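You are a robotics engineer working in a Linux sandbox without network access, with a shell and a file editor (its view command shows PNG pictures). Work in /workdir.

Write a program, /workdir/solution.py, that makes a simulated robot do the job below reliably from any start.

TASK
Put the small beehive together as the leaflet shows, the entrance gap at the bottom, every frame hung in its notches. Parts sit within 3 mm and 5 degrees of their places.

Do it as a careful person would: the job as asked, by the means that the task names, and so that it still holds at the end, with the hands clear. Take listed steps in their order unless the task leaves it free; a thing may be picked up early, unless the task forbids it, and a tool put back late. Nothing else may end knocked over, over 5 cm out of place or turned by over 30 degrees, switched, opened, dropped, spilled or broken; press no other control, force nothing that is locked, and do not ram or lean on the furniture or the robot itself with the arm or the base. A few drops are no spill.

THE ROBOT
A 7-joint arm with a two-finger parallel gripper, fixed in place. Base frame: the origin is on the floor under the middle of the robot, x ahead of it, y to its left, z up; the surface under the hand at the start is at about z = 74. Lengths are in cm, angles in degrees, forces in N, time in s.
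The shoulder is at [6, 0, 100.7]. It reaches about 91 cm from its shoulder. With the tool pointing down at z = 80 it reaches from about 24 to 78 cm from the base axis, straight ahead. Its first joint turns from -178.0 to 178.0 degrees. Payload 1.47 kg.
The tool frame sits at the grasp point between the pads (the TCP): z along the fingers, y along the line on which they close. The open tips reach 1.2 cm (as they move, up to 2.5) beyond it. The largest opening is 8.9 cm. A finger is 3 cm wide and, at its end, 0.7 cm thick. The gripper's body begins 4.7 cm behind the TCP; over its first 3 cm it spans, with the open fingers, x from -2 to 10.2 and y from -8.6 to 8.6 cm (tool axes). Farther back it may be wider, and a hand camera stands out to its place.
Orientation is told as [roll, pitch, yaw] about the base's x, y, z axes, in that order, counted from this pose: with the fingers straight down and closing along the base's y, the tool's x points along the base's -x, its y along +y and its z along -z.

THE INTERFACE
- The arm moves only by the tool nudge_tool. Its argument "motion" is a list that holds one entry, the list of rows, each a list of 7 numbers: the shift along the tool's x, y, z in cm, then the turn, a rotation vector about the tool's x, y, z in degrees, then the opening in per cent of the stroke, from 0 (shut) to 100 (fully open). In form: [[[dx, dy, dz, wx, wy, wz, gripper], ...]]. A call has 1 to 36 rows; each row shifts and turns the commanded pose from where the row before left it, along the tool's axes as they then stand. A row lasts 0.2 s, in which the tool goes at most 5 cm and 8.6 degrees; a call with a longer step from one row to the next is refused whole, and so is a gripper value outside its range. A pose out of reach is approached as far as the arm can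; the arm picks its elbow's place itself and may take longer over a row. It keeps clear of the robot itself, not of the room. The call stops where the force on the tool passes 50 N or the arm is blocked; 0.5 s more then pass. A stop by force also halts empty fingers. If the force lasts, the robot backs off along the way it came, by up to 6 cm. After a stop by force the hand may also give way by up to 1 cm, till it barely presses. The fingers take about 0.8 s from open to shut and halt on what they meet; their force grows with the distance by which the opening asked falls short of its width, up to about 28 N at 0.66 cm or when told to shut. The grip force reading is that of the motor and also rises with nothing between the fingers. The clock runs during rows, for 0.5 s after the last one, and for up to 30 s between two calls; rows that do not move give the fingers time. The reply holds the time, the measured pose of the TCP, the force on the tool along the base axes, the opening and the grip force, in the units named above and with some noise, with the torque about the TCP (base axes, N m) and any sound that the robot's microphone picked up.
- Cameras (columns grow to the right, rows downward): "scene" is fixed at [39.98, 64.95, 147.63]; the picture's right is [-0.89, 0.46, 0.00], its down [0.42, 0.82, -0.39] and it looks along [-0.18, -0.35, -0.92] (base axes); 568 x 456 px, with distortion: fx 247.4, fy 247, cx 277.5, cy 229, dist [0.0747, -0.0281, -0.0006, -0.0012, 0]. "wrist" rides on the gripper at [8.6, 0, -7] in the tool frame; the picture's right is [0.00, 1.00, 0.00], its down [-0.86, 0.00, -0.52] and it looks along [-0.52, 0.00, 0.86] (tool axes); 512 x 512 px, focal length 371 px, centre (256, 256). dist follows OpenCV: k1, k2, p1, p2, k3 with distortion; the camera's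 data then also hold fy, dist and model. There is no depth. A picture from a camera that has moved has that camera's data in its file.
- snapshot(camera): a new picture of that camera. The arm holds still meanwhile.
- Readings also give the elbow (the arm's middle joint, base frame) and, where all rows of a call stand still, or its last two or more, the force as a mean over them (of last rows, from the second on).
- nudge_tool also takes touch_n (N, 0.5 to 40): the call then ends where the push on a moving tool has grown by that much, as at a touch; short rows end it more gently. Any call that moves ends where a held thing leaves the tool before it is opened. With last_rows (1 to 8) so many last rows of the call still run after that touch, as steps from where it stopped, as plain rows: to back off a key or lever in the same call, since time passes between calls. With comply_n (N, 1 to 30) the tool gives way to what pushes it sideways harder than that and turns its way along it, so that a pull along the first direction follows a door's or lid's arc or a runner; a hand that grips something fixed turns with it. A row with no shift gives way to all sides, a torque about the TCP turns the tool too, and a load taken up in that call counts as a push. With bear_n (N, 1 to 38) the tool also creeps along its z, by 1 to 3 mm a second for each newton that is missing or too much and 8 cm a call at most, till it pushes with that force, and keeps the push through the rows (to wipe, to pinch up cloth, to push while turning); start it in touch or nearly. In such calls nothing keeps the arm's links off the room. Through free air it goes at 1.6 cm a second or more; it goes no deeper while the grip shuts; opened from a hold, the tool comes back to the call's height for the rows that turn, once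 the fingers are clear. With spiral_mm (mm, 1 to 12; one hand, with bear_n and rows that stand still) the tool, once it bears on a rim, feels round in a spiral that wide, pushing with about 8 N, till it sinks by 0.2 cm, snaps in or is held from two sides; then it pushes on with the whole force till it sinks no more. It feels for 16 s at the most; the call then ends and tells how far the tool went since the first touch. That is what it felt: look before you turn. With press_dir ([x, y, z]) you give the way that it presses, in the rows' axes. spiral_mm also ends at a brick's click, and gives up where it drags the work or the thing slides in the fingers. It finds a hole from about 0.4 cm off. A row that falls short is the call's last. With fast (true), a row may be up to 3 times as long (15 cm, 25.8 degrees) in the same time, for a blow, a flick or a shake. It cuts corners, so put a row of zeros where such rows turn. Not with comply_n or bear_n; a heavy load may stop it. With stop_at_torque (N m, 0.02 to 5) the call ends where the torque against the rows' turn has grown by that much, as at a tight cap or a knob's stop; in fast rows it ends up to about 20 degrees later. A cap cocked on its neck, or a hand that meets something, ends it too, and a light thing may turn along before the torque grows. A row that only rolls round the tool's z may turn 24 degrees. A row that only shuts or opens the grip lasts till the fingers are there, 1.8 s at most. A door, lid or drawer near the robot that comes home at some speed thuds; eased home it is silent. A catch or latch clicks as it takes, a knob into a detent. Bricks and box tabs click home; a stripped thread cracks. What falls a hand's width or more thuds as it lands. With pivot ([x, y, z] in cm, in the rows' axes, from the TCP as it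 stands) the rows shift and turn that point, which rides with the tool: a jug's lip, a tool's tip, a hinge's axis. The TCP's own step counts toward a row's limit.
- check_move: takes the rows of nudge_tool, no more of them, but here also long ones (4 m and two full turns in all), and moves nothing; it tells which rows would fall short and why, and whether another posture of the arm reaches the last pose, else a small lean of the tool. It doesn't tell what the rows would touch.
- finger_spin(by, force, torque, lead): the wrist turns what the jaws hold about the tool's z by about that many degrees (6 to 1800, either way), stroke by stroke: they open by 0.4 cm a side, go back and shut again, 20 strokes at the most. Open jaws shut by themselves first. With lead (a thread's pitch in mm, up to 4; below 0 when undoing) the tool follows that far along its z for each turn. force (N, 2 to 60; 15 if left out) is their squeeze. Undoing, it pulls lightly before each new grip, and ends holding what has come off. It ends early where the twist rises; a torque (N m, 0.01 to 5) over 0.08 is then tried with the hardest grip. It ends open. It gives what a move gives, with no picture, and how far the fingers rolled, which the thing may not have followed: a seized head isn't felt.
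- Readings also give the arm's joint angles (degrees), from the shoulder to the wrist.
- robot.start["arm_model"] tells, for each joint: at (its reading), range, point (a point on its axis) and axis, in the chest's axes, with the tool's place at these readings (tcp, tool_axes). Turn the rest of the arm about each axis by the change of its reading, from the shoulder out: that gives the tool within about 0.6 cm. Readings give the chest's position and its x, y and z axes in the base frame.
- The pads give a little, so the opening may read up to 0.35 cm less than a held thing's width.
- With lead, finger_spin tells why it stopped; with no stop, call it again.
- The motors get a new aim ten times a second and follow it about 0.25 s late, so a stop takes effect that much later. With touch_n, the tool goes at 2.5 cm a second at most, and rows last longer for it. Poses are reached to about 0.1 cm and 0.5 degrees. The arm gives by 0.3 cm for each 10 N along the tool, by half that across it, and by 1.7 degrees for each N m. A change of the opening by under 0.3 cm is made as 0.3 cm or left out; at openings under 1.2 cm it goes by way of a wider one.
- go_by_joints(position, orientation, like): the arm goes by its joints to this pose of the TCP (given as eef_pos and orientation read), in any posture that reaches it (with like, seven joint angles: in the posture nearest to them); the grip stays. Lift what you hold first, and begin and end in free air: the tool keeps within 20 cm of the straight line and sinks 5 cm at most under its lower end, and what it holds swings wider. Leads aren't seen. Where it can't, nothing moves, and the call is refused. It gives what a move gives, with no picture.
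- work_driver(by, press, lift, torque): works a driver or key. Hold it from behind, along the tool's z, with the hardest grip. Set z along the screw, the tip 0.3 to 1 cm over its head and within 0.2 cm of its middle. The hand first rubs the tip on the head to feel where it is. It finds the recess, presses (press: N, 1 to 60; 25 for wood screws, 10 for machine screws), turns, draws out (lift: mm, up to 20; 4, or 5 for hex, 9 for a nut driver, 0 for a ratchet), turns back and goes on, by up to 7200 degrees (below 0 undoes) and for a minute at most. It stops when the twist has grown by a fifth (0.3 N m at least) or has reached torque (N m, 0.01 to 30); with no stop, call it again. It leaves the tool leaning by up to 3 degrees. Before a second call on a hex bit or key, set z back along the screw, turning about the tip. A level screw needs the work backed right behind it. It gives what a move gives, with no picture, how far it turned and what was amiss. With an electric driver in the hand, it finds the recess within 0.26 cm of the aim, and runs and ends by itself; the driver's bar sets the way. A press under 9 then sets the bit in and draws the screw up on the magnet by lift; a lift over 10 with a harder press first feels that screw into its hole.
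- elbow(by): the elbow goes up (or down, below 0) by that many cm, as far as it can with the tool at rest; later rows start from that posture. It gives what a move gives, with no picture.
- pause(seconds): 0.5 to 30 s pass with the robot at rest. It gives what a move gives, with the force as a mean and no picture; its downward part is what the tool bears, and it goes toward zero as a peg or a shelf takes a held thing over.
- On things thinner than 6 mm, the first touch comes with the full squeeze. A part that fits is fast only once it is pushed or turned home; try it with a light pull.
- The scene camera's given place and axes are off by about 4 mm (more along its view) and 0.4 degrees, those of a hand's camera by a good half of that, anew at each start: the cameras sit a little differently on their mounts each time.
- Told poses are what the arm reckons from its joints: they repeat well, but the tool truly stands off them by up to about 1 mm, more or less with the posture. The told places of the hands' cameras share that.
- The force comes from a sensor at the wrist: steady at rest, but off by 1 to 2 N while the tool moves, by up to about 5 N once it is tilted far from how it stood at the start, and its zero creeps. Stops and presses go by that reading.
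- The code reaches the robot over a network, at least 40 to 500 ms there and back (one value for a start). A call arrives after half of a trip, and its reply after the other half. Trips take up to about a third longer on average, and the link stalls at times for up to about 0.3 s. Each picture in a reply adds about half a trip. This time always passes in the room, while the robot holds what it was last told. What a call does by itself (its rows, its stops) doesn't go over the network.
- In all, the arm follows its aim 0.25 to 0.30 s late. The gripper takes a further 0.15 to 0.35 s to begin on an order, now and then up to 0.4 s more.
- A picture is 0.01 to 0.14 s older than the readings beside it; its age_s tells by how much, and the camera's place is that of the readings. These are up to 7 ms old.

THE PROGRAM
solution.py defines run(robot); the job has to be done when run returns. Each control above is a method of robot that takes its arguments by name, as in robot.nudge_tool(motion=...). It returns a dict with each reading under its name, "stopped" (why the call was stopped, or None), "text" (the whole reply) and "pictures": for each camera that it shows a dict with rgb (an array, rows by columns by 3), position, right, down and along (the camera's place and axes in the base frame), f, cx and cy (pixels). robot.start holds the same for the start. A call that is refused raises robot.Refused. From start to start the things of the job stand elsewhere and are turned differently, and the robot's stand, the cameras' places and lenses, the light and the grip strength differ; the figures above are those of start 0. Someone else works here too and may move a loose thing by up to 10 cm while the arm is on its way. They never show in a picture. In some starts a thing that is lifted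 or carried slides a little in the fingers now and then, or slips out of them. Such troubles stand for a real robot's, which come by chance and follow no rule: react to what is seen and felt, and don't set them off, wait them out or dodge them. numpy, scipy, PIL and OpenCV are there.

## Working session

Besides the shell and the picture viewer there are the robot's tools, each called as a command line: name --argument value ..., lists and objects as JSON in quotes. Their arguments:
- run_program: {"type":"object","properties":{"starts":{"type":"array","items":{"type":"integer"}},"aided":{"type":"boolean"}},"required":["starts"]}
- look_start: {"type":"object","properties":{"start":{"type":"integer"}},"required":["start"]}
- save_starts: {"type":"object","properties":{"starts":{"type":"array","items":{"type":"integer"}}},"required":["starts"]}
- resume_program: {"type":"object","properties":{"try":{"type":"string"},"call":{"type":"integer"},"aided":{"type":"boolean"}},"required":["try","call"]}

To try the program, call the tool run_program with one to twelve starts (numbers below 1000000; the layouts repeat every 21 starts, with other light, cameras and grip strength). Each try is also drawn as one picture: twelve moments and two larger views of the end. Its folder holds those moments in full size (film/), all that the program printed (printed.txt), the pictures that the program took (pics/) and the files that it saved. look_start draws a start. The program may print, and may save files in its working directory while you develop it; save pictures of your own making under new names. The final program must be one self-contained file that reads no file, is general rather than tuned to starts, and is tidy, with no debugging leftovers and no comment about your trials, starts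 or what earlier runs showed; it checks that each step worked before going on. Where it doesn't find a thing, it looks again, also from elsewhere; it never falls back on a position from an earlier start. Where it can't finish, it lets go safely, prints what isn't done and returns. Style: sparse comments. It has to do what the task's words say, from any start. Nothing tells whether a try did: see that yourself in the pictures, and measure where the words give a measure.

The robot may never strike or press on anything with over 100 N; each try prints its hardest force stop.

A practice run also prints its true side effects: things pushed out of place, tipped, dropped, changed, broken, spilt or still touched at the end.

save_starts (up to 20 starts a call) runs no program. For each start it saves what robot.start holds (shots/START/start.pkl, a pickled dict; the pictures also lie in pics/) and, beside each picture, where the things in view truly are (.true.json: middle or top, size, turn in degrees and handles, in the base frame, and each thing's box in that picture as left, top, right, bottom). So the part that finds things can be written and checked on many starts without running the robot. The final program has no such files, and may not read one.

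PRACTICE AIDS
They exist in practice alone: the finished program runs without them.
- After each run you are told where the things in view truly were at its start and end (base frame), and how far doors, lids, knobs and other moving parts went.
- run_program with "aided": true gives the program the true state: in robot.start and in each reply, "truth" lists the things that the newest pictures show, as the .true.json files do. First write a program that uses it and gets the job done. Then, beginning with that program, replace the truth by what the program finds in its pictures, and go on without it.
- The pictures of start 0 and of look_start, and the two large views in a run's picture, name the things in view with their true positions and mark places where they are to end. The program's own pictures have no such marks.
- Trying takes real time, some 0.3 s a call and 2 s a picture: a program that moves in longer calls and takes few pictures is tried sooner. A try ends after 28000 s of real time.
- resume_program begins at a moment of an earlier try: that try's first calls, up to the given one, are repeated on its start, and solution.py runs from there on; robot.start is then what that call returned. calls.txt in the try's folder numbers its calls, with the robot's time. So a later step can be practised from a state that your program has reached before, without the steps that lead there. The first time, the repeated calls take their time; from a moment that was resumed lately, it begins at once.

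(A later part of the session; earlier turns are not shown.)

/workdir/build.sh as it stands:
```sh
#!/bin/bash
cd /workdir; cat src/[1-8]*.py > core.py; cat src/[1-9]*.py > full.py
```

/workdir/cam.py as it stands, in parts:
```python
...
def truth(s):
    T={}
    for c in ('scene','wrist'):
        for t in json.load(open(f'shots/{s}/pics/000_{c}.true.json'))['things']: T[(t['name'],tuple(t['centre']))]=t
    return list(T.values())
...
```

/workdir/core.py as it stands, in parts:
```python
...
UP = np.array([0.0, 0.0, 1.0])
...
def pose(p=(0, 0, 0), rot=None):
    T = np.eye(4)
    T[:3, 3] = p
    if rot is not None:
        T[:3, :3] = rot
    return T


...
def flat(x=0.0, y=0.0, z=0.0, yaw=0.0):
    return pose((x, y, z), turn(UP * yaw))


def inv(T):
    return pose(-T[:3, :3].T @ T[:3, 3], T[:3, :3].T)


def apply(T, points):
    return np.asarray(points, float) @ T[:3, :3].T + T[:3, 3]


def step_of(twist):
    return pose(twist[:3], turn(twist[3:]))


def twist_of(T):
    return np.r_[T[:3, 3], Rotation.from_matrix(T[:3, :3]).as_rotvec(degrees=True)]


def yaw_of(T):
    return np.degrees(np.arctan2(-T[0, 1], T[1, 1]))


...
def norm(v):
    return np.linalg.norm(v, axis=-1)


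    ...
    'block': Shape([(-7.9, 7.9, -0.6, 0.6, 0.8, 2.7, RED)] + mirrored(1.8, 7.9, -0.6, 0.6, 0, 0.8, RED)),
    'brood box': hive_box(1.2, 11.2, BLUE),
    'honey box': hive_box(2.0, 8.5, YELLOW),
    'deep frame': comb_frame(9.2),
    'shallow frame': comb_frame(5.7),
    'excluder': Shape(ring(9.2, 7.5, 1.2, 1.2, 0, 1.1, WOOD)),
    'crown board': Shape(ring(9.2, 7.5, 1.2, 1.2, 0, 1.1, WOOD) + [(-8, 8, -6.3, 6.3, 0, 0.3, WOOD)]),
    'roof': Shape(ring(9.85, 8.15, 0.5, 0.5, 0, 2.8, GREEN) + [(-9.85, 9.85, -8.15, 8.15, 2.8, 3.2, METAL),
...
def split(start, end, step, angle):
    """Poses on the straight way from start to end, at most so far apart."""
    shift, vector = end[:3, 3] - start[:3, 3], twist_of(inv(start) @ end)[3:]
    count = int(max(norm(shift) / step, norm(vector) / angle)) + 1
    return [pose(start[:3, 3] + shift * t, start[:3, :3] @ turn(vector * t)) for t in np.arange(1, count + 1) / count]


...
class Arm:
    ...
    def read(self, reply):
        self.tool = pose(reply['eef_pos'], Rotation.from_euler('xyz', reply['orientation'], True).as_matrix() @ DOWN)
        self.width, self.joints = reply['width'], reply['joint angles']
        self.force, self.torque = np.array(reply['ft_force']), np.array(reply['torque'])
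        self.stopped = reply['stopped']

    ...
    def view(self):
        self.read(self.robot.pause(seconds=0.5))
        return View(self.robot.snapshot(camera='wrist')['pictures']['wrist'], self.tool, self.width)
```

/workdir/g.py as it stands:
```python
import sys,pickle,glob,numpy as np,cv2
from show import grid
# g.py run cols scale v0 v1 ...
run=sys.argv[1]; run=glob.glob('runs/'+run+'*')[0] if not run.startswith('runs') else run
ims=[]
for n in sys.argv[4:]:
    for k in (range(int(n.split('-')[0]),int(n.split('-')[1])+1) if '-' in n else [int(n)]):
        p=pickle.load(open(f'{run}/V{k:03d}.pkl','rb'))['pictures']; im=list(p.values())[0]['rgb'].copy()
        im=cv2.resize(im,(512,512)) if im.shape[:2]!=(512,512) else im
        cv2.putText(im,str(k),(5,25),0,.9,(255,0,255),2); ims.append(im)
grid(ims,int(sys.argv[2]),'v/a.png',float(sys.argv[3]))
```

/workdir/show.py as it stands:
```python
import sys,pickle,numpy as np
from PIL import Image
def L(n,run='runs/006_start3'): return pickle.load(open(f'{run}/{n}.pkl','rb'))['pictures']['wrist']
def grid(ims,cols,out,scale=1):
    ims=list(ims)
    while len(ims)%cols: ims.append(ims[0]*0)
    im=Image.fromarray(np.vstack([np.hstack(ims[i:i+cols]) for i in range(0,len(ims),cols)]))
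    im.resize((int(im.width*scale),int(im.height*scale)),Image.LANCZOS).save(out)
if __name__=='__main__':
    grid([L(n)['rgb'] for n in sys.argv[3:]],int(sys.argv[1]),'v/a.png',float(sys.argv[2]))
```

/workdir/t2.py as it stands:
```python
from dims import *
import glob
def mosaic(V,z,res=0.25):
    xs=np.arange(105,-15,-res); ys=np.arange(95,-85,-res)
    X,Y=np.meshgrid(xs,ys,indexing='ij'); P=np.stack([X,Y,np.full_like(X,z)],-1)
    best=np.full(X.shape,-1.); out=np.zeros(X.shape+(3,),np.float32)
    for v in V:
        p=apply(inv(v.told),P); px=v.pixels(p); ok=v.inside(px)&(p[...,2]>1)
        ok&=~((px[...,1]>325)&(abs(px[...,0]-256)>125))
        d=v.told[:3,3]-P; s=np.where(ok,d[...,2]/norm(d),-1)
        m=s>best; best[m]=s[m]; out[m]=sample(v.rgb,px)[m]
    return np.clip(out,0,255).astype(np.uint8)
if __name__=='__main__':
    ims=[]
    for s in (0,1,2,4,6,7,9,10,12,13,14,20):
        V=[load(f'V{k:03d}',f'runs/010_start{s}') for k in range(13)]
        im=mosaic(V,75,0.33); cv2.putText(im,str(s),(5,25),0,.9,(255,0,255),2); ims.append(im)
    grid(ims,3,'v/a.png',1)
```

View /workdir/v/a.png

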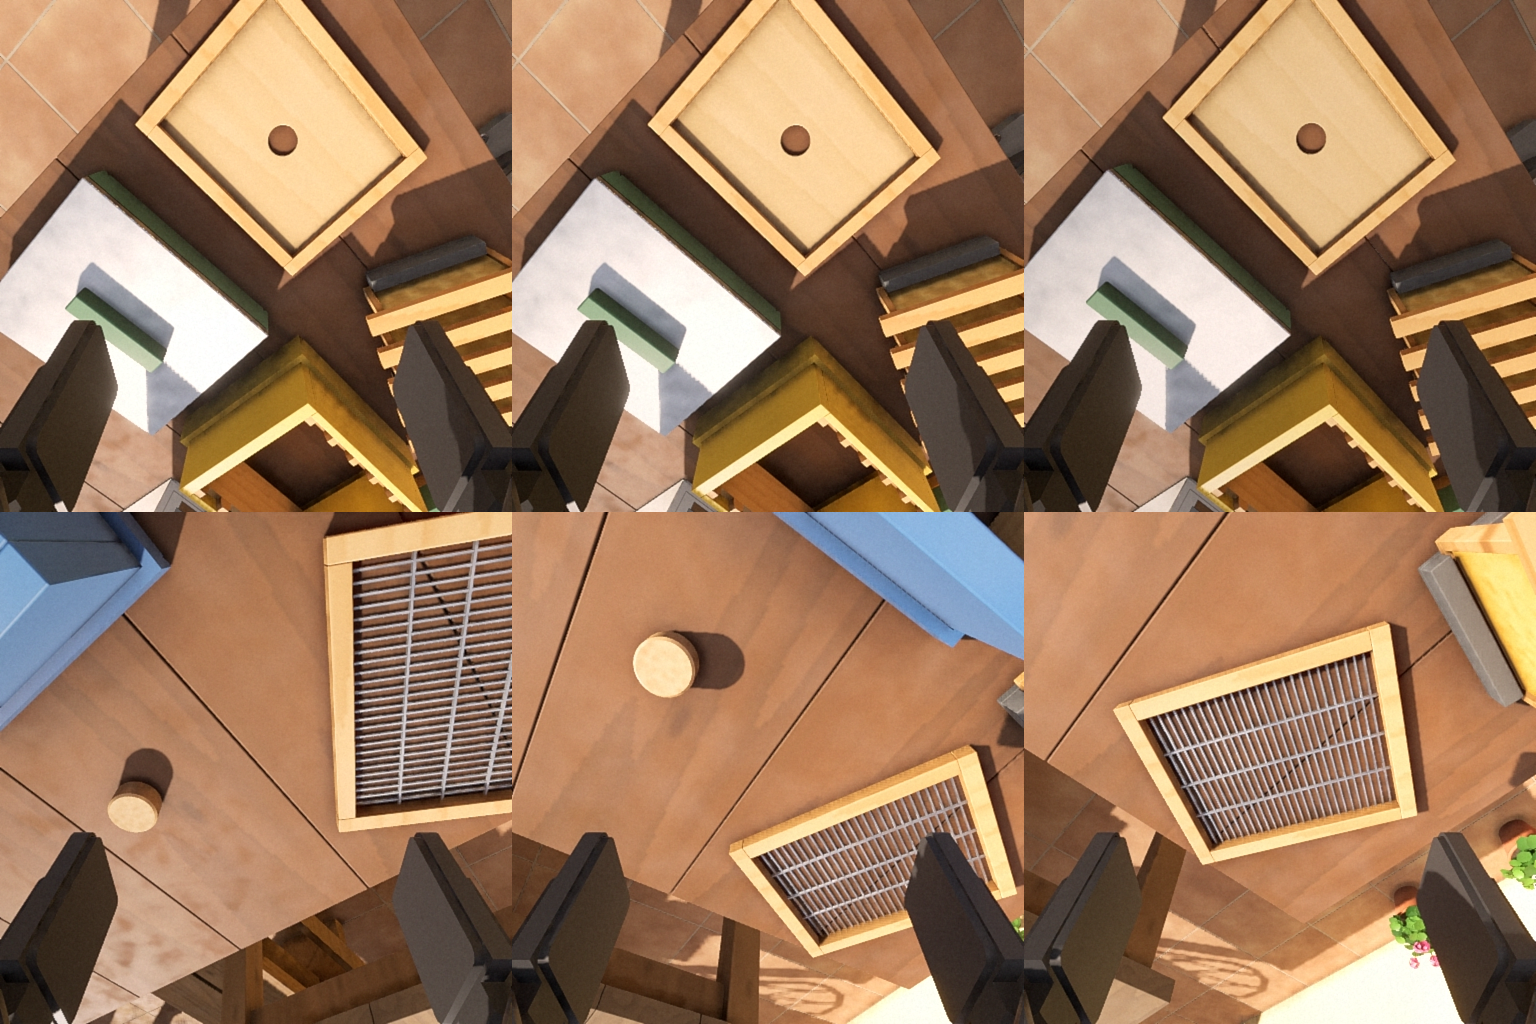

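```bash
cd /workdir
cat > src/20_shapes.py <<'EOF'
# ---------------------------------------------------------------- the things, as unions of painted solids

NONE, WOOD, GREEN, RED, BLUE, YELLOW, METAL, PAPER, OTHER, HAND = range(10)


class Shape:
    """Boxes are (x0, x1, y0, y1, z0, z1, paint), discs round the z axis (radius, z0, z1, paint)."""

    def __init__(self, boxes=(), discs=(), spacing=0.3):
        table = np.array([*boxes, *((-r, r, -r, r, *rest) for r, *rest in discs)], float)
        self.lo, self.hi, self.paint = table[:, 0:6:2], table[:, 1:6:2], table[:, 6].astype(int)
        self.round = np.arange(len(table)) >= len(boxes)
        self.low, self.high = self.lo.min(0), self.hi.max(0)
        keys = {}
        self.face = np.array([[keys.setdefault((k, round(row[k], 2), row[6]), len(keys)) for k in range(6)]
                              for row in table])
        edges = [(np.zeros((0, 3)),) * 2]
        edges += [edge for k in np.flatnonzero(~self.round & (self.paint < OTHER)) for edge in self._straight(k, spacing)]
        for r, _, top, _ in discs:
            angles = np.linspace(0, 2 * np.pi, int(12 * r / spacing), endpoint=False)
            out = np.column_stack([np.cos(angles), np.sin(angles), 0 * angles])
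            edges.append((r * out + top * UP, np.cross(UP, out)))
        self.points, self.tangents = (np.vstack(part) for part in zip(*edges))

    def paint_at(self, points):
        inside = ((points[:, None] > self.lo) & (points[:, None] < self.hi)).all(2)
        inside &= ~self.round | (norm(points[:, None, :2]) < self.hi[:, 0])
        return np.where(inside.any(1), self.paint[inside.argmax(1)], NONE)

    def _straight(self, index, spacing):
        lo, hi, paint, eye = self.lo[index], self.hi[index], self.paint[index], np.eye(3)
        for k, s, t in itertools.product(range(3), (-1, 1), (-1, 1)):
            a, b = s * eye[(k + 1) % 3], t * eye[(k + 2) % 3]
            count = int((hi[k] - lo[k] - 0.1) / spacing)
            along = (np.arange(count) - (count - 1) / 2) * spacing
            p = (lo + hi) / 2 + (a + b) * (hi - lo) / 2 + along[:, None] * eye[k]
            left, right, corner = (self.paint_at(p + 0.02 * d) for d in (a - b, b - a, a + b))
            convex = (left == NONE) & (right == NONE)
            seam = ((left == NONE) & (right > paint)) | ((right == NONE) & (left > paint))
            keep = (convex | seam) & (corner == NONE)
            yield p[keep], np.tile(eye[k], (keep.sum(), 1))


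def mirrored(x0, x1, y0, y1, z0, z1, paint):
    xs, ys = {(x0, x1), (-x1, -x0)}, {(y0, y1), (-y1, -y0)}
    return [(*x, *y, z0, z1, paint) for x in sorted(xs) for y in sorted(ys)]


def ring(x, y, wall_x, wall_y, z0, z1, paint):
    return (mirrored(x - wall_x, x, -y, y, z0, z1, paint)
            + mirrored(wall_x - x, x - wall_x, y - wall_y, y, z0, z1, paint))


def hive_floor():
    boxes = [(-9.2, 9.2, -10.5, 7.5, 0, 1.2, WOOD), (-8, 8, 6.3, 7.5, 1.2, 4, GREEN)]
    boxes += mirrored(8, 9.2, -7.5, 7.5, 1.2, 4, GREEN)
    for x in ((-8, -7.2), (7.2, 8)):
        boxes += [(*x, -7.5, -7.1, 1.2, 4, GREEN), (*x, -5.67, -5.2, 1.2, 4, GREEN)]
    return Shape(boxes)


def hive_box(skirt, top, paint):
    boxes = ring(9.2, 7.5, 1.2, 0.67, skirt, top, paint)
    boxes += ring(9.85, 8.15, 0.47, 0.47, 0, skirt, paint) + ring(9.85, 8.15, 0.65, 0.65, skirt, skirt + 1.2, paint)
    boxes += mirrored(-8, 8, 6.1, 6.83, skirt, top - 0.9, WOOD)
    for x0, x1 in ((0.9, 2.1), (3.9, 5.1), (6.9, 8)):
        boxes += mirrored(x0, x1, 6.1, 6.83, top - 0.9, top - 0.15, WOOD)
    return Shape(boxes)


def comb_frame(top):
    return Shape([(-0.8, 0.8, -6.75, 6.75, top - 0.7, top, WOOD), (-0.5, 0.5, -5.1, 5.1, 0, top - 0.7, OTHER)]
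                 + mirrored(-0.5, 0.5, 5.1, 5.7, 0, top - 0.7, WOOD))


SHAPES = {
    'floor': hive_floor(),
    'entrance block': Shape([(-7.9, 7.9, -0.6, 0.6, 0.8, 2.7, RED)] + mirrored(1.8, 7.9, -0.6, 0.6, 0, 0.8, RED)),
    'brood box': hive_box(1.2, 11.2, BLUE),
    'honey box': hive_box(2.0, 8.5, YELLOW),
    'deep frame': comb_frame(9.2),
    'shallow frame': comb_frame(5.7),
    'excluder': Shape(ring(9.2, 7.5, 1.2, 1.2, 0, 1.1, WOOD) + [(-8, 8, -6.3, 6.3, 0, 0.3, OTHER)]),
    'crown board': Shape(ring(9.2, 7.5, 1.2, 1.2, 0, 1.1, WOOD) + [(-8, 8, -6.3, 6.3, 0, 0.4, WOOD)],
                         [(1.2, 0, 0.41, OTHER)]),
    'bung': Shape(discs=[(1.6, 0.4, 2.0, WOOD), (1.1, 0, 0.4, WOOD)]),
    'roof': Shape(ring(9.85, 8.15, 0.47, 0.47, 0, 3.9, GREEN)
                  + [(-9.85, 9.85, -8.15, 8.15, 3.9, 4.2, METAL), (-4.5, 4.5, -0.8, 0.8, 4.2, 6.0, GREEN)]),
    'leaflet': Shape([(-21, 21, 0, 30, -0.3, 0, PAPER)], spacing=0.6),
    'rack': Shape([(-2.7, 2.7, -5.2, 5.2, 0, 2.4, OTHER)]),
}


def tip_reach(width):
    return np.sqrt(5.5 ** 2 - (width / 2 - 0.9) ** 2) - 3.0


def finger_boxes(width):
    """The fingers with their links, in the tool frame, at this opening."""
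    half, tip = width / 2, tip_reach(width)
    steps = ((1.65, 0.7, 0, 1.6), (1.65, 1.3, 1.6, 3.5), (1.9, 2.1, 3.5, 4.6), (1.9, 3.4, 4.6, 7.3))
    return [box for x, thick, near, far in steps
            for box in mirrored(-x, x, half, half + thick, tip - far, tip - near, HAND)]


EOF
cat > src/30_fit.py <<'EOF'
# ---------------------------------------------------------------- fitting shapes to the edges in pictures

class View:
    """One picture of the hand camera, with the tool's pose and opening at the time."""

    def __init__(self, picture, tool, width, mount):
        self.rgb = picture['rgb'].astype(np.float32)
        self.f, self.centre = picture['f'], np.array([picture['cx'], picture['cy']]) - 0.5
        axes = Rotation.from_matrix(np.column_stack([picture[k] for k in ('right', 'down', 'along')]))
        self.camera = pose(picture['position'], axes.as_matrix()) @ mount
        self.tool, self.fingers = tool, Shape(finger_boxes(width))

    def pixels(self, in_camera):
        return self.centre + self.f * in_camera[..., :2] / np.maximum(in_camera[..., 2:], 0.1)

    def rays(self, pixels):
        return np.concatenate([(pixels - self.centre) / self.f, np.ones(pixels.shape[:-1] + (1,))], -1)

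    def inside(self, pixels, margin=3):
        return ((pixels > margin) & (pixels < np.array(self.rgb.shape[1::-1]) - 1 - margin)).all(-1)


def sample(image, pixels, mode=cv2.INTER_LINEAR):
    pixels = pixels.astype(np.float32)
    return cv2.remap(image, pixels[..., 0], pixels[..., 1], mode, borderMode=cv2.BORDER_REPLICATE)


def cast(camera, rays, bodies):
    """Depth, face number and paint of what each ray meets first; bodies are (shape, pose) pairs."""
    depth = np.full(len(rays), np.inf)
    face, paint = np.full(len(rays), -1), np.full(len(rays), NONE)
    for number, (shape, T) in enumerate(bodies):
        local = inv(T) @ camera
        eye, d = local[:3, 3], rays @ local[:3, :3].T
        d[np.abs(d) < 1e-9] = 1e-9
        a, b = (shape.low - eye) / d, (shape.high - eye) / d
        which = np.flatnonzero(np.maximum(np.minimum(a, b).max(1), 0) < np.maximum(a, b).min(1))
        d = d[which]
        a, b = (shape.lo - eye) / d[:, None], (shape.hi - eye) / d[:, None]
        entry, leave = np.minimum(a, b), np.maximum(a, b)
        for k in np.flatnonzero(shape.round):
            square = (d[:, :2] ** 2).sum(1)
            nearest = -(d[:, :2] @ eye[:2]) / square
            half = np.sqrt(np.maximum(nearest ** 2 - (eye[:2] @ eye[:2] - shape.hi[k, 0] ** 2) / square, 0))
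            entry[:, k, :2], leave[:, k, :2] = (nearest - half)[:, None], (nearest + half)[:, None]
        near = entry.max(2)
        near[(near >= leave.min(2)) | (near < 0)] = np.inf
        rows, solid = np.arange(len(d)), near.argmin(1)
        axis = entry[rows, solid].argmax(1)
        first = near[rows, solid] < depth[which]
        depth[which[first]] = near[rows, solid][first]
        face[which[first]] = (1000 * number + shape.face[solid, 2 * axis + (d[rows, axis] < 0)])[first]
        paint[which[first]] = shape.paint[solid][first]
    return depth, face, paint


def outline(view, shape, T, points):
    """These edge points in the camera's frame and as pixels, the edges' normals and their foreshortening."""
    local = inv(view.camera) @ T
    p = apply(local, shape.points[points])
    pixels = view.pixels(p)
    t = view.pixels(p + 0.01 * shape.tangents[points] @ local[:3, :3].T) - pixels
    length = np.maximum(norm(t), 1e-9)
    return p, pixels, t[:, ::-1] * [-1, 1] / length[:, None], length * p[:, 2] / (0.01 * view.f)


def clean_edges(view, shape, T, others):
    """The edge points that show with a plain face on both sides, and the paints of those faces."""
    p, pixels, normal, stretch = outline(view, shape, T, slice(None))
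    points = np.flatnonzero(view.inside(pixels, 6) & (p[:, 2] > 2) & (stretch > 0.3))
    bodies = [(shape, T), (view.fingers, view.tool), *others]
    points = points[cast(view.camera, view.rays(pixels[points]), bodies)[0] > p[points, 2] - 0.1]
    probes = pixels[points] + np.array([-3.5, -0.7, 0.7, 3.5])[:, None, None] * normal[points]
    _, face, paint = (a.reshape(4, -1) for a in cast(view.camera, view.rays(probes).reshape(-1, 3), bodies))
    good = (face[0] == face[1]) & (face[2] == face[3]) & (face[1] != face[2]) & (paint != HAND).all(0)
    return points[good], paint[1:3].T[good]


def find_edges(view, pixels, normal, reach):
    """For each point, how far along its normal the picture's edge lies, and how much to trust that."""
    offsets = np.arange(-reach - 3, reach + 3.1, 0.5)
    across = pixels[:, None] + offsets[:, None] * normal[:, None]
    sideways = (normal[:, ::-1] * [-1, 1])[:, None]
    profile = sum(sample(view.rgb, across + k * sideways, cv2.INTER_CUBIC) for k in (-2, -1, 0, 1, 2)) / 5
    step = np.zeros(profile.shape[:2])
    step[:, 2:-2] = norm(profile[:, 4:] - profile[:, :-4])
    contrast = step / (profile.mean(2) + 40)
    peak = np.zeros(step.shape, bool)
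    peak[:, 6:-6] = ((step >= np.roll(step, 1, 1)) & (step > np.roll(step, -1, 1)))[:, 6:-6]
    merit = peak * contrast / (contrast + 0.15) * np.exp(-0.5 * (offsets / reach) ** 2)
    rows, best = np.arange(len(step)), np.clip(merit.argmax(1), 1, len(offsets) - 2)
    a, b, c = (step[rows, best + k] for k in (-1, 0, 1))
    found = offsets[best] + 0.25 * np.clip((a - c) / np.minimum(a - 2 * b + c, -1e-6), -1, 1)
    return found, peak[rows, best] * np.clip((contrast[rows, best] - 0.04) / 0.2, 0, 1)


def jacobians(view, T, body_points, p, normal):
    """Change of the offsets along the normals with a twist of the body, and with one of the camera."""
    g = np.column_stack([normal, -(normal * p[:, :2]).sum(1) / p[:, 2]]) * (view.f / p[:, 2:])
    h = g @ (inv(view.camera) @ T)[:3, :3]
    return np.hstack([h, np.radians(np.cross(body_points, h))]), -np.hstack([g, np.radians(np.cross(p, g))])


EOF
./build.sh
cat > dims.py <<'EOF'
from core import *
import pickle,sys
from show import grid
from scipy import sparse
def load(n,run='runs/006_start3',mount=np.eye(4)):
    if isinstance(n,(int,np.integer)): n='V%03d'%n
    r=pickle.load(open(f'{run}/{n}.pkl','rb')); a=r['arm']
    tool=pose(a['eef_pos'],Rotation.from_euler('xyz',a['orientation'],degrees=True).as_matrix()@np.diag([-1.,1,-1]))
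    return View(r['pictures']['wrist'],tool,a['width'],mount)
def draw(view,bodies,scale=2,gain=1):
    im=cv2.resize(np.clip(view.rgb*gain,0,255).astype(np.uint8),None,fx=scale,fy=scale,interpolation=cv2.INTER_CUBIC)
    for i,(s,T) in enumerate(bodies):
        pts,pa=clean_edges(view,s,T,bodies[:i]+bodies[i+1:])
        for u in outline(view,s,T,pts)[1]: cv2.circle(im,tuple(np.round(((u+.5)*scale-.5)*8).astype(int)),8 if scale>1 else 5,(255,0,255),-1,cv2.LINE_AA,3)
    return im
def bundle(V,B,names,reaches,freedims=True,perview=0.03,quiet=False,zs=None,far=70):
    keys={}; eye=np.eye(4); told=[v.camera.copy() for v in V]; adj=[np.eye(4) for v in V]
    zs=[T[2,3] for s,T in B]
    for it,reach in enumerate(reaches):
        obs=[]
        for vi,v in enumerate(V):
            v.camera=told[vi]@adj[vi]@eye
            for bi,(s,T) in enumerate(B):
                if norm(T[:3,3]-v.camera[:3,3])>far: continue
                pts,pa=clean_edges(v,s,T,[tuple(b) for b in B[:bi]+B[bi+1:]])
                if len(pts)<10: continue
                p,px,n,_=outline(v,s,T,pts); off,w=find_edges(v,px,n,reach)
                Jb,Jc=jacobians(v,T,s.points[pts],p,n)
                D=[]
                for k in range(3):
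                    c=s.points[pts][:,k]; tg=s.tangents[pts]; act=tg[:,k]==0
                    rnd=(tg!=0).sum(1)>1
                    sym=not(names[bi] in('floor','leaflet') and k==1) and k<2
                    ids=np.array([keys.setdefault((names[bi],'xyz'[k],round(abs(x) if sym else x,2)),len(keys)) if a and (k==2 or not r) else -1 for x,a,r in zip(c,act,rnd)])
                    D.append((ids,Jb[:,k]*(np.sign(c) if sym else 1)))
                rr=norm(s.points[pts][:,:2])
                D.append((np.array([keys.setdefault((names[bi],'r',round(x,2)),len(keys)) if r else -1 for x,r in zip(rr,rnd)]),(Jb[:,:2]*s.points[pts][:,:2]).sum(1)/np.maximum(rr,.01)))
                obs.append((vi,bi,off,w,Jb,Jc,D))
        nb,nv=len(B),len(V); N=6+6*nb+6*nv+len(keys); o2=6+6*nb;o3=o2+6*nv
        Js=[];r=[];W=[]
        for vi,bi,off,w,Jb,Jc,D in obs:
            J=np.zeros((len(off),N));J[:,:6]=Jc;J[:,6+6*bi:12+6*bi]=Jb;J[:,o2+6*vi:o2+6*vi+6]=Jc
            for ids,val in D: m=ids>=0; J[np.flatnonzero(m),o3+ids[m]]=val[m]
            Js.append(sparse.csr_matrix(J));r.append(off);W.append(w)
        J=sparse.vstack(Js).tocsr();r=np.concatenate(r);W=np.concatenate(W)
        last=it==len(reaches)-1
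        sig=np.r_[[.3]*3,[.3]*3,np.tile([5,5,.01 ,.01,.01,5],nb),np.tile([perview]*3+[perview]*3,nv),[(.1 if (freedims and last and not(k[1]=='z' and abs(k[2]-SHAPES[k[0]].high[2])<.001 and k[0]!='roof')) else 1e-4) for k in keys]]
        x0=np.r_[twist_of(eye),np.concatenate([[0,0,T[2,3]-z,0,0,0] for z,(s,T) in zip(zs,B)]),np.concatenate([twist_of(a) for a in adj]),np.zeros(len(keys))]
        x=np.zeros(N)
        for k in range(12):
            e=r-J@x; sc=max(.4,reach/2*.7**k); w=W/(1+(e/sc)**2)**2/ (1.0**2)
            H=(J.T@sparse.diags(w)@J).toarray()+np.diag(sig**-2.); x=np.linalg.solve(H,J.T@(w*r)-x0*sig**-2.)
        eye=eye@step_of(x[:6])
        for bi in range(nb): B[bi][1]=B[bi][1]@step_of(x[6+6*bi:12+6*bi])
        for vi in range(nv): adj[vi]=adj[vi]@step_of(x[o2+6*vi:o2+6*vi+6])
        if not quiet or last: print(reach,len(r),'med',np.median(abs(e[W>.3])).round(2),twist_of(eye).round(3))
    for vi,v in enumerate(V): v.camera=told[vi]@adj[vi]@eye
    sd=np.sqrt(np.diag(np.linalg.inv(H)))
    out={}
    for k,i in sorted(keys.items()): 
        if freedims and sd[o3+i]<.05: out.setdefault((k[0],k[1]),[]).append('%.2f>%.2f'%(k[2],k[2]+x[o3+i])+('?' if sd[o3+i]>.015 else ''))
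    for k,v in out.items(): print(k,' '.join(v))
    return eye
if __name__=='__main__':
    ns=[f'{n}{k}' for n in 'floor block brood deep excl honey shal crown roof plug'.split() for k in range(5)]
    V=[load(n) for n in ns]
    I=[('floor',flat(46.5,-11.7,74,-93)@flat(0,1.5)),('entrance block',flat(32.3,-16.3,74,-103)),('brood box',flat(59.5,9.5,74,-90)),('honey box',flat(58.4,-35.9,74,-89)),('excluder',flat(42.4,34.7,74,61)),('crown board',flat(39.6,-61.4,74,-87)),('roof',flat(60,-59.1,74,-85)),('bung',flat(63.4,28.4,74))]
    I+=[('deep frame',flat(x,y,74.6,-96)) for x,y in [(40.3,18.8),(39.9,15.4),(39.5,12.1),(39.2,8.7),(38.8,5.3)]]
    I+=[('shallow frame',flat(x,y,74.6,-109)) for x,y in [(41.7,-31),(40.6,-34.2),(39.4,-37.5),(38.3,-40.7),(37.2,-43.9)]]
    names=[n for n,T in I];B=[[SHAPES[n],T] for n,T in I]
    eye=bundle(V,B,names,[6,4,3,2.5,2.5],far=50)
    for n,(s,T) in zip(names,B): print(n,T[:3,3].round(2),yaw_of(T).round(2))
    B=[tuple(b) for b in B]
    grid([draw(V[ns.index(n)],B) for n in ('roof0','plug1')],2,'v/a.png')
EOF
time python dims.py
```

```text
6 49316 med 0.22 [-0.015 -0.021  0.039 -0.051  0.199 -0.065]
4 49547 med 0.21 [-0.018 -0.021  0.04  -0.053  0.204 -0.066]
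3 49539 med 0.2 [-0.019 -0.021  0.04  -0.052  0.205 -0.066]
2.5 49547 med 0.2 [-0.02  -0.021  0.04  -0.051  0.207 -0.066]
2.5 49543 med 0.12 [-0.021 -0.009  0.028 -0.029  0.21  -0.062]
('brood box', 'x') 0.90>0.85? 2.10>2.15? 3.90>3.91? 5.10>5.11? 6.90>6.92? 8.00>8.01 9.20>9.19 9.85>9.87
('brood box', 'y') 6.10>6.08 6.83>6.81 7.50>7.49 8.15>8.18
('brood box', 'z') 0.00>0.01 1.20>1.19 2.40>2.40 10.30>10.25 11.05>11.09 11.20>11.20
('bung', 'r') 1.60>1.55
('bung', 'x') 1.60>1.58?
('bung', 'z') 2.00>2.00
('crown board', 'r') 1.20>1.21
('crown board', 'x') 1.20>1.21? 8.00>8.00 9.20>9.21
('crown board', 'y') 6.30>6.30 7.50>7.52
('crown board', 'z') 0.00>0.10 0.41>0.40 1.10>1.10
('deep frame', 'x') 0.50>0.51 0.80>0.83
('deep frame', 'y') 5.10>5.10 5.70>5.69 6.75>6.77
('deep frame', 'z') 0.00>0.04? 8.50>8.55 9.20>9.20
('entrance block', 'x') 1.80>1.80? 7.90>7.92
('entrance block', 'y') 0.60>0.61
('entrance block', 'z') 0.00>0.27? 0.80>0.87? 2.70>2.70
('excluder', 'x') 8.00>7.99 9.20>9.21
('excluder', 'y') 6.30>6.29 7.50>7.50
('excluder', 'z') 0.00>0.08 1.10>1.10
('floor', 'x') 7.20>7.20 8.00>8.01 9.20>9.19
('floor', 'y') -10.50>-10.50? -7.50>-7.50? -7.10>-7.10? -5.67>-5.68? -5.20>-5.21? 6.30>6.32? 7.50>7.50?
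('floor', 'z') 0.00>0.06 1.20>1.23 4.00>4.00
('honey box', 'x') 0.90>0.87? 2.10>2.13? 3.90>3.88? 5.10>5.10? 6.90>6.92? 8.00>8.00 9.20>9.20 9.38>9.54? 9.85>9.89
('honey box', 'y') 6.10>6.08 6.83>6.80 7.50>7.48 7.68>7.67? 8.15>8.18
('honey box', 'z') 0.00>0.05 2.00>2.00 3.20>3.23 7.60>7.55 8.35>8.40 8.50>8.50
('roof', 'x') 4.50>4.48 9.85>9.86
('roof', 'y') 0.80>0.76 8.15>8.16
('roof', 'z') 0.00>0.00? 4.20>4.19 6.00>5.97
('shallow frame', 'x') 0.50>0.50 0.80>0.83
('shallow frame', 'y') 5.10>5.11 5.70>5.70 6.75>6.76
('shallow frame', 'z') 0.00>0.01? 5.00>5.05 5.70>5.70
floor [ 48.   -11.76  73.98] -93.07
entrance block [ 32.25 -16.28  74.  ] -103.45
brood box [59.49  9.54 73.99] -90.0
honey box [ 58.44 -35.88  73.98] -89.47
excluder [42.41 34.75 74.  ] 60.9
crown board [ 39.63 -61.35  73.99] -86.5
roof [ 60.   -59.04  74.  ] -85.39
bung [63.36 28.48 73.99] 0.0
deep frame [40.27 18.85 74.6 ] -96.28
deep frame [39.9  15.47 74.61] -96.29
deep frame [39.53 12.09 74.61] -96.27
deep frame [39.16  8.71 74.61] -96.27
deep frame [38.79  5.33 74.61] -96.27
shallow frame [ 41.67 -31.01  74.6 ] -109.15
shallow frame [ 40.55 -34.22  74.61] -109.15
shallow frame [ 39.44 -37.43  74.61] -109.14
shallow frame [ 38.33 -40.65  74.61] -109.13
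shallow frame [ 37.21 -43.86  74.61] -109.12
real	0m24.338s
user	0m23.876s
sys	0m0.623s
```

View /workdir/v/a.png

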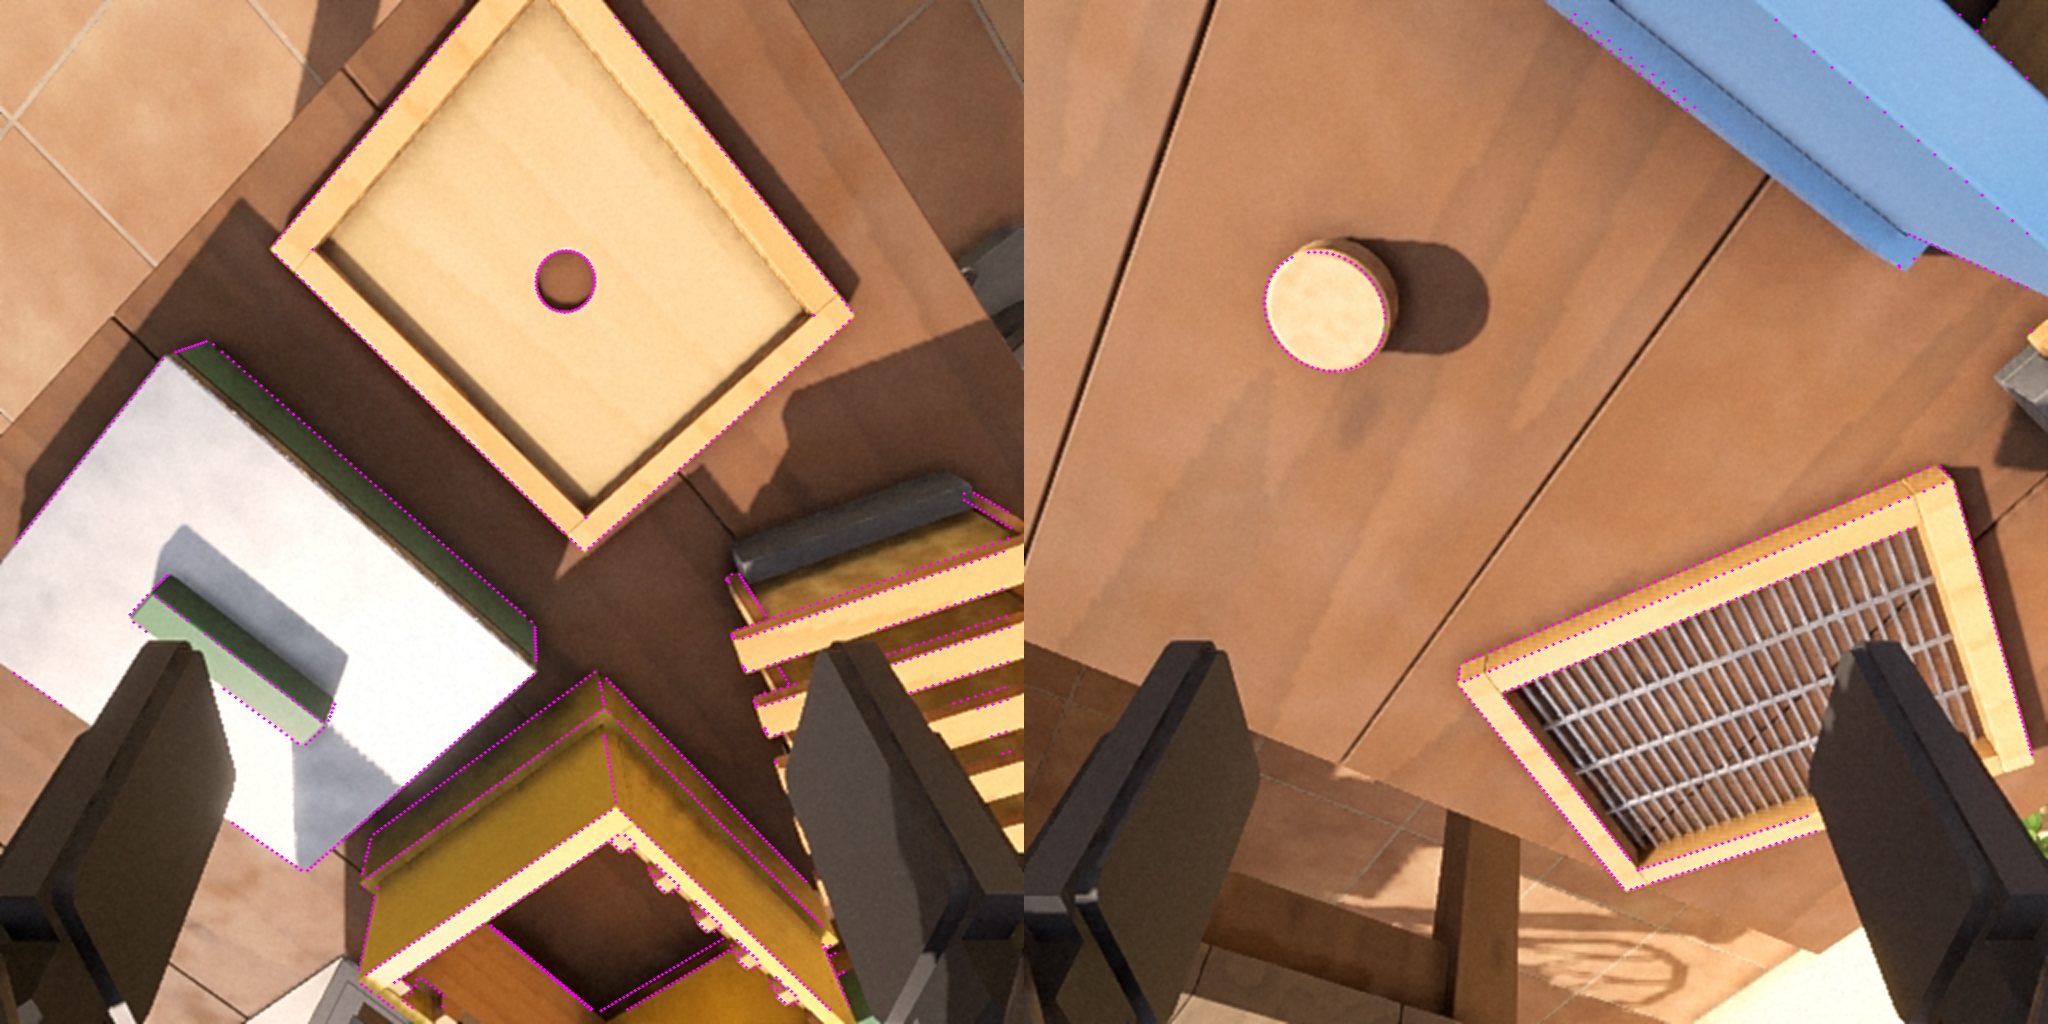

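```bash
cd /workdir; python - <<'EOF'
import re
s=open('src/20_shapes.py').read()
s=s.replace("ring(9.2, 7.5, 1.2, 0.67, skirt, top, paint)","ring(9.2, 7.5, 1.2, 0.7, skirt, top, paint)").replace("6.1, 6.83, skirt, top - 0.9,","6.1, 6.8, skirt, top - 0.93,").replace("6.1, 6.83, top - 0.9, top - 0.15,","6.1, 6.8, top - 0.93, top - 0.1,").replace("(1.6, 0.4, 2.0, WOOD)","(1.56, 0.4, 2.0, WOOD)")
open('src/20_shapes.py','w').write(s)
EOF
./build.sh; cat > tr.py <<'EOF'
from dims import *
from cam import truth
NM={'hive floor':'floor','queen excluder':'excluder','cork bung':'bung','hive roof':'roof'}
def true_things(s):
    out=[]
    for t in truth(s):
        n=NM.get(t['name'],t['name']); T=flat(*t['centre'][:2],t['foot_top_z'][0],t.get('yaw',0))
        if n=='floor': T=T@flat(0,1.5)
        out.append((n,T))
    return out
SURV=(0,1,2,4,6,7,9,10,12,13,14,20)
def survey(s): return [load(k,f'runs/010_start{s}') for k in range(13)]
EOF
cat > t4.py <<'EOF'
from tr import *
out={}
for s in SURV:
    V=survey(s); Tg=true_things(s); B=[(SHAPES[n],T) for n,T in Tg]
    print(s,len(Tg),sorted(set(n for n,T in Tg)))
    cen=np.mean([T[:3,3] for n,T in Tg],0)
    C=[];P=[];top=[]
    for v in V:
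        px=np.stack(np.meshgrid(np.arange(4,508,4.),np.arange(4,508,4.)),-1); sh=px.shape[:2]
        r=v.rays(px).reshape(-1,3)
        d,f,p=cast(v.camera,r,B+[(v.fingers,v.tool)])
        w=r@v.camera[:3,:3].T; q=v.camera[:3,3]+w*((74-v.camera[2,3])/w[:,2])[:,None]
        near=np.min([norm(q-T[:3,3]) for n,T in Tg],0)<13
        f=f.reshape(sh).astype(np.float32); ok=(cv2.erode(f,np.ones((2,2)))==cv2.dilate(f,np.ones((2,2)))).ravel()&(near|(p>0))
        zz=(v.camera[2,3]+w[:,2]*np.where(np.isfinite(d),d,0))
        istop=np.zeros(len(d),bool); fi=f.ravel().astype(int)
        for k,(S,T) in enumerate(B): istop|=np.isin(fi,1000*k+S.face[:,5])
        C.append(sample(cv2.blur(v.rgb,(2,2)),px).reshape(-1,3)[ok]);P.append(p[ok]);top.append(istop[ok])
    out[s]=(np.vstack(C),np.concatenate(P),np.concatenate(top),np.median(np.vstack([v.rgb[:320:8,::8].reshape(-1,3) for v in V]),0))
pickle.dump(out,open('col.pkl','wb'))
for s,(C,P,top,med) in out.items():
    print(s,'all',med,*[(k,np.median(C[(P==k)&(top|(k==0))],0).astype(int).tolist()) for k in (0,1,2,3,4,5)])
EOF
python t4.py; python -c "import matplotlib; print(matplotlib.__version__)"
```

```text
0 16 ['brood box', 'crown board', 'deep frame', 'entrance block', 'excluder', 'floor', 'honey box', 'shallow frame']
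1 16 ['brood box', 'crown board', 'deep frame', 'entrance block', 'excluder', 'floor', 'honey box', 'shallow frame']
2 16 ['brood box', 'crown board', 'deep frame', 'entrance block', 'excluder', 'floor', 'honey box', 'shallow frame']
4 16 ['brood box', 'crown board', 'deep frame', 'entrance block', 'excluder', 'floor', 'honey box', 'shallow frame']
6 16 ['brood box', 'crown board', 'deep frame', 'entrance block', 'excluder', 'floor', 'honey box', 'shallow frame']
7 16 ['brood box', 'crown board', 'deep frame', 'entrance block', 'excluder', 'floor', 'honey box', 'shallow frame']
9 16 ['brood box', 'crown board', 'deep frame', 'entrance block', 'excluder', 'floor', 'honey box', 'shallow frame']
10 16 ['brood box', 'crown board', 'deep frame', 'entrance block', 'excluder', 'floor', 'honey box', 'shallow frame']
12 16 ['brood box', 'crown board', 'deep frame', 'entrance block', 'excluder', 'floor', 'honey box', 'shallow frame']
13 16 ['brood box', 'crown board', 'deep frame', 'entrance block', 'excluder', 'floor', 'honey box', 'shallow frame']
14 16 ['brood box', 'crown board', 'deep frame', 'entrance block', 'excluder', 'floor', 'honey box', 'shallow frame']
20 16 ['brood box', 'crown board', 'deep frame', 'entrance block', 'excluder', 'floor', 'honey box', 'shallow frame']
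0 all [85. 69. 54.] (0, [53, 40, 31]) (1, [134, 117, 77]) (2, [54, 82, 65]) (3, [122, 55, 50]) (4, [65, 96, 131]) (5, [147, 136, 66])
1 all [155. 126. 102.] (0, [107, 82, 66]) (1, [224, 196, 138]) (2, [111, 165, 133]) (3, [221, 99, 92]) (4, [121, 173, 234]) (5, [244, 227, 120])
2 all [153. 119.  91.] (0, [105, 78, 60]) (1, [221, 187, 118]) (2, [91, 132, 104]) (3, [209, 90, 80]) (4, [111, 161, 221]) (5, [236, 218, 103])
4 all [198. 160. 133.] (0, [133, 100, 82]) (1, [251, 232, 190]) (2, [145, 197, 164]) (3, [249, 137, 129]) (4, [165, 203, 243]) (5, [254, 250, 196])
6 all [147. 118. 100.] (0, [96, 71, 62]) (1, [220, 194, 144]) (2, [111, 159, 136]) (3, [204, 94, 92]) (4, [115, 164, 233]) (5, [228, 212, 126])
7 all [150. 116.  89.] (0, [82, 58, 45]) (1, [222, 187, 129]) (2, [106, 149, 116]) (3, [213, 88, 78]) (4, [116, 161, 210]) (5, [220, 199, 106])
9 all [151. 116.  89.] (0, [83, 60, 46]) (1, [231, 198, 133]) (2, [116, 164, 126]) (3, [212, 94, 83]) (4, [119, 164, 215]) (5, [240, 218, 111])
10 all [176. 134. 100.] (0, [115, 82, 61]) (1, [245, 205, 142]) (2, [130, 175, 134]) (3, [196, 85, 79]) (4, [133, 176, 222]) (5, [254, 232, 141])
12 all [129.  96.  68.] (0, [109, 77, 52]) (1, [199, 165, 100]) (2, [98, 135, 97]) (3, [178, 77, 64]) (4, [105, 139, 174]) (5, [230, 204, 90])
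13 all [214. 172. 138.] (0, [150, 113, 91]) (1, [254, 251, 202]) (2, [129, 169, 141]) (3, [221, 127, 117]) (4, [167, 222, 253]) (5, [254, 254, 210])
14 all [145. 117.  96.] (0, [88, 68, 56]) (1, [215, 190, 137]) (2, [104, 154, 126]) (3, [147, 70, 64]) (4, [110, 159, 217]) (5, [182, 164, 78])
20 all [127. 105.  84.] (0, [91, 73, 57]) (1, [196, 175, 115]) (2, [84, 134, 105]) (3, [184, 84, 78]) (4, [98, 148, 206]) (5, [213, 203, 91])Traceback (most recent call last):
  File "<string>", line 1, in <module>
    import matplotlib; print(matplotlib.__version__)
    ^^^^^^^^^^^^^^^^^
ModuleNotFoundError: No module named 'matplotlib'
```

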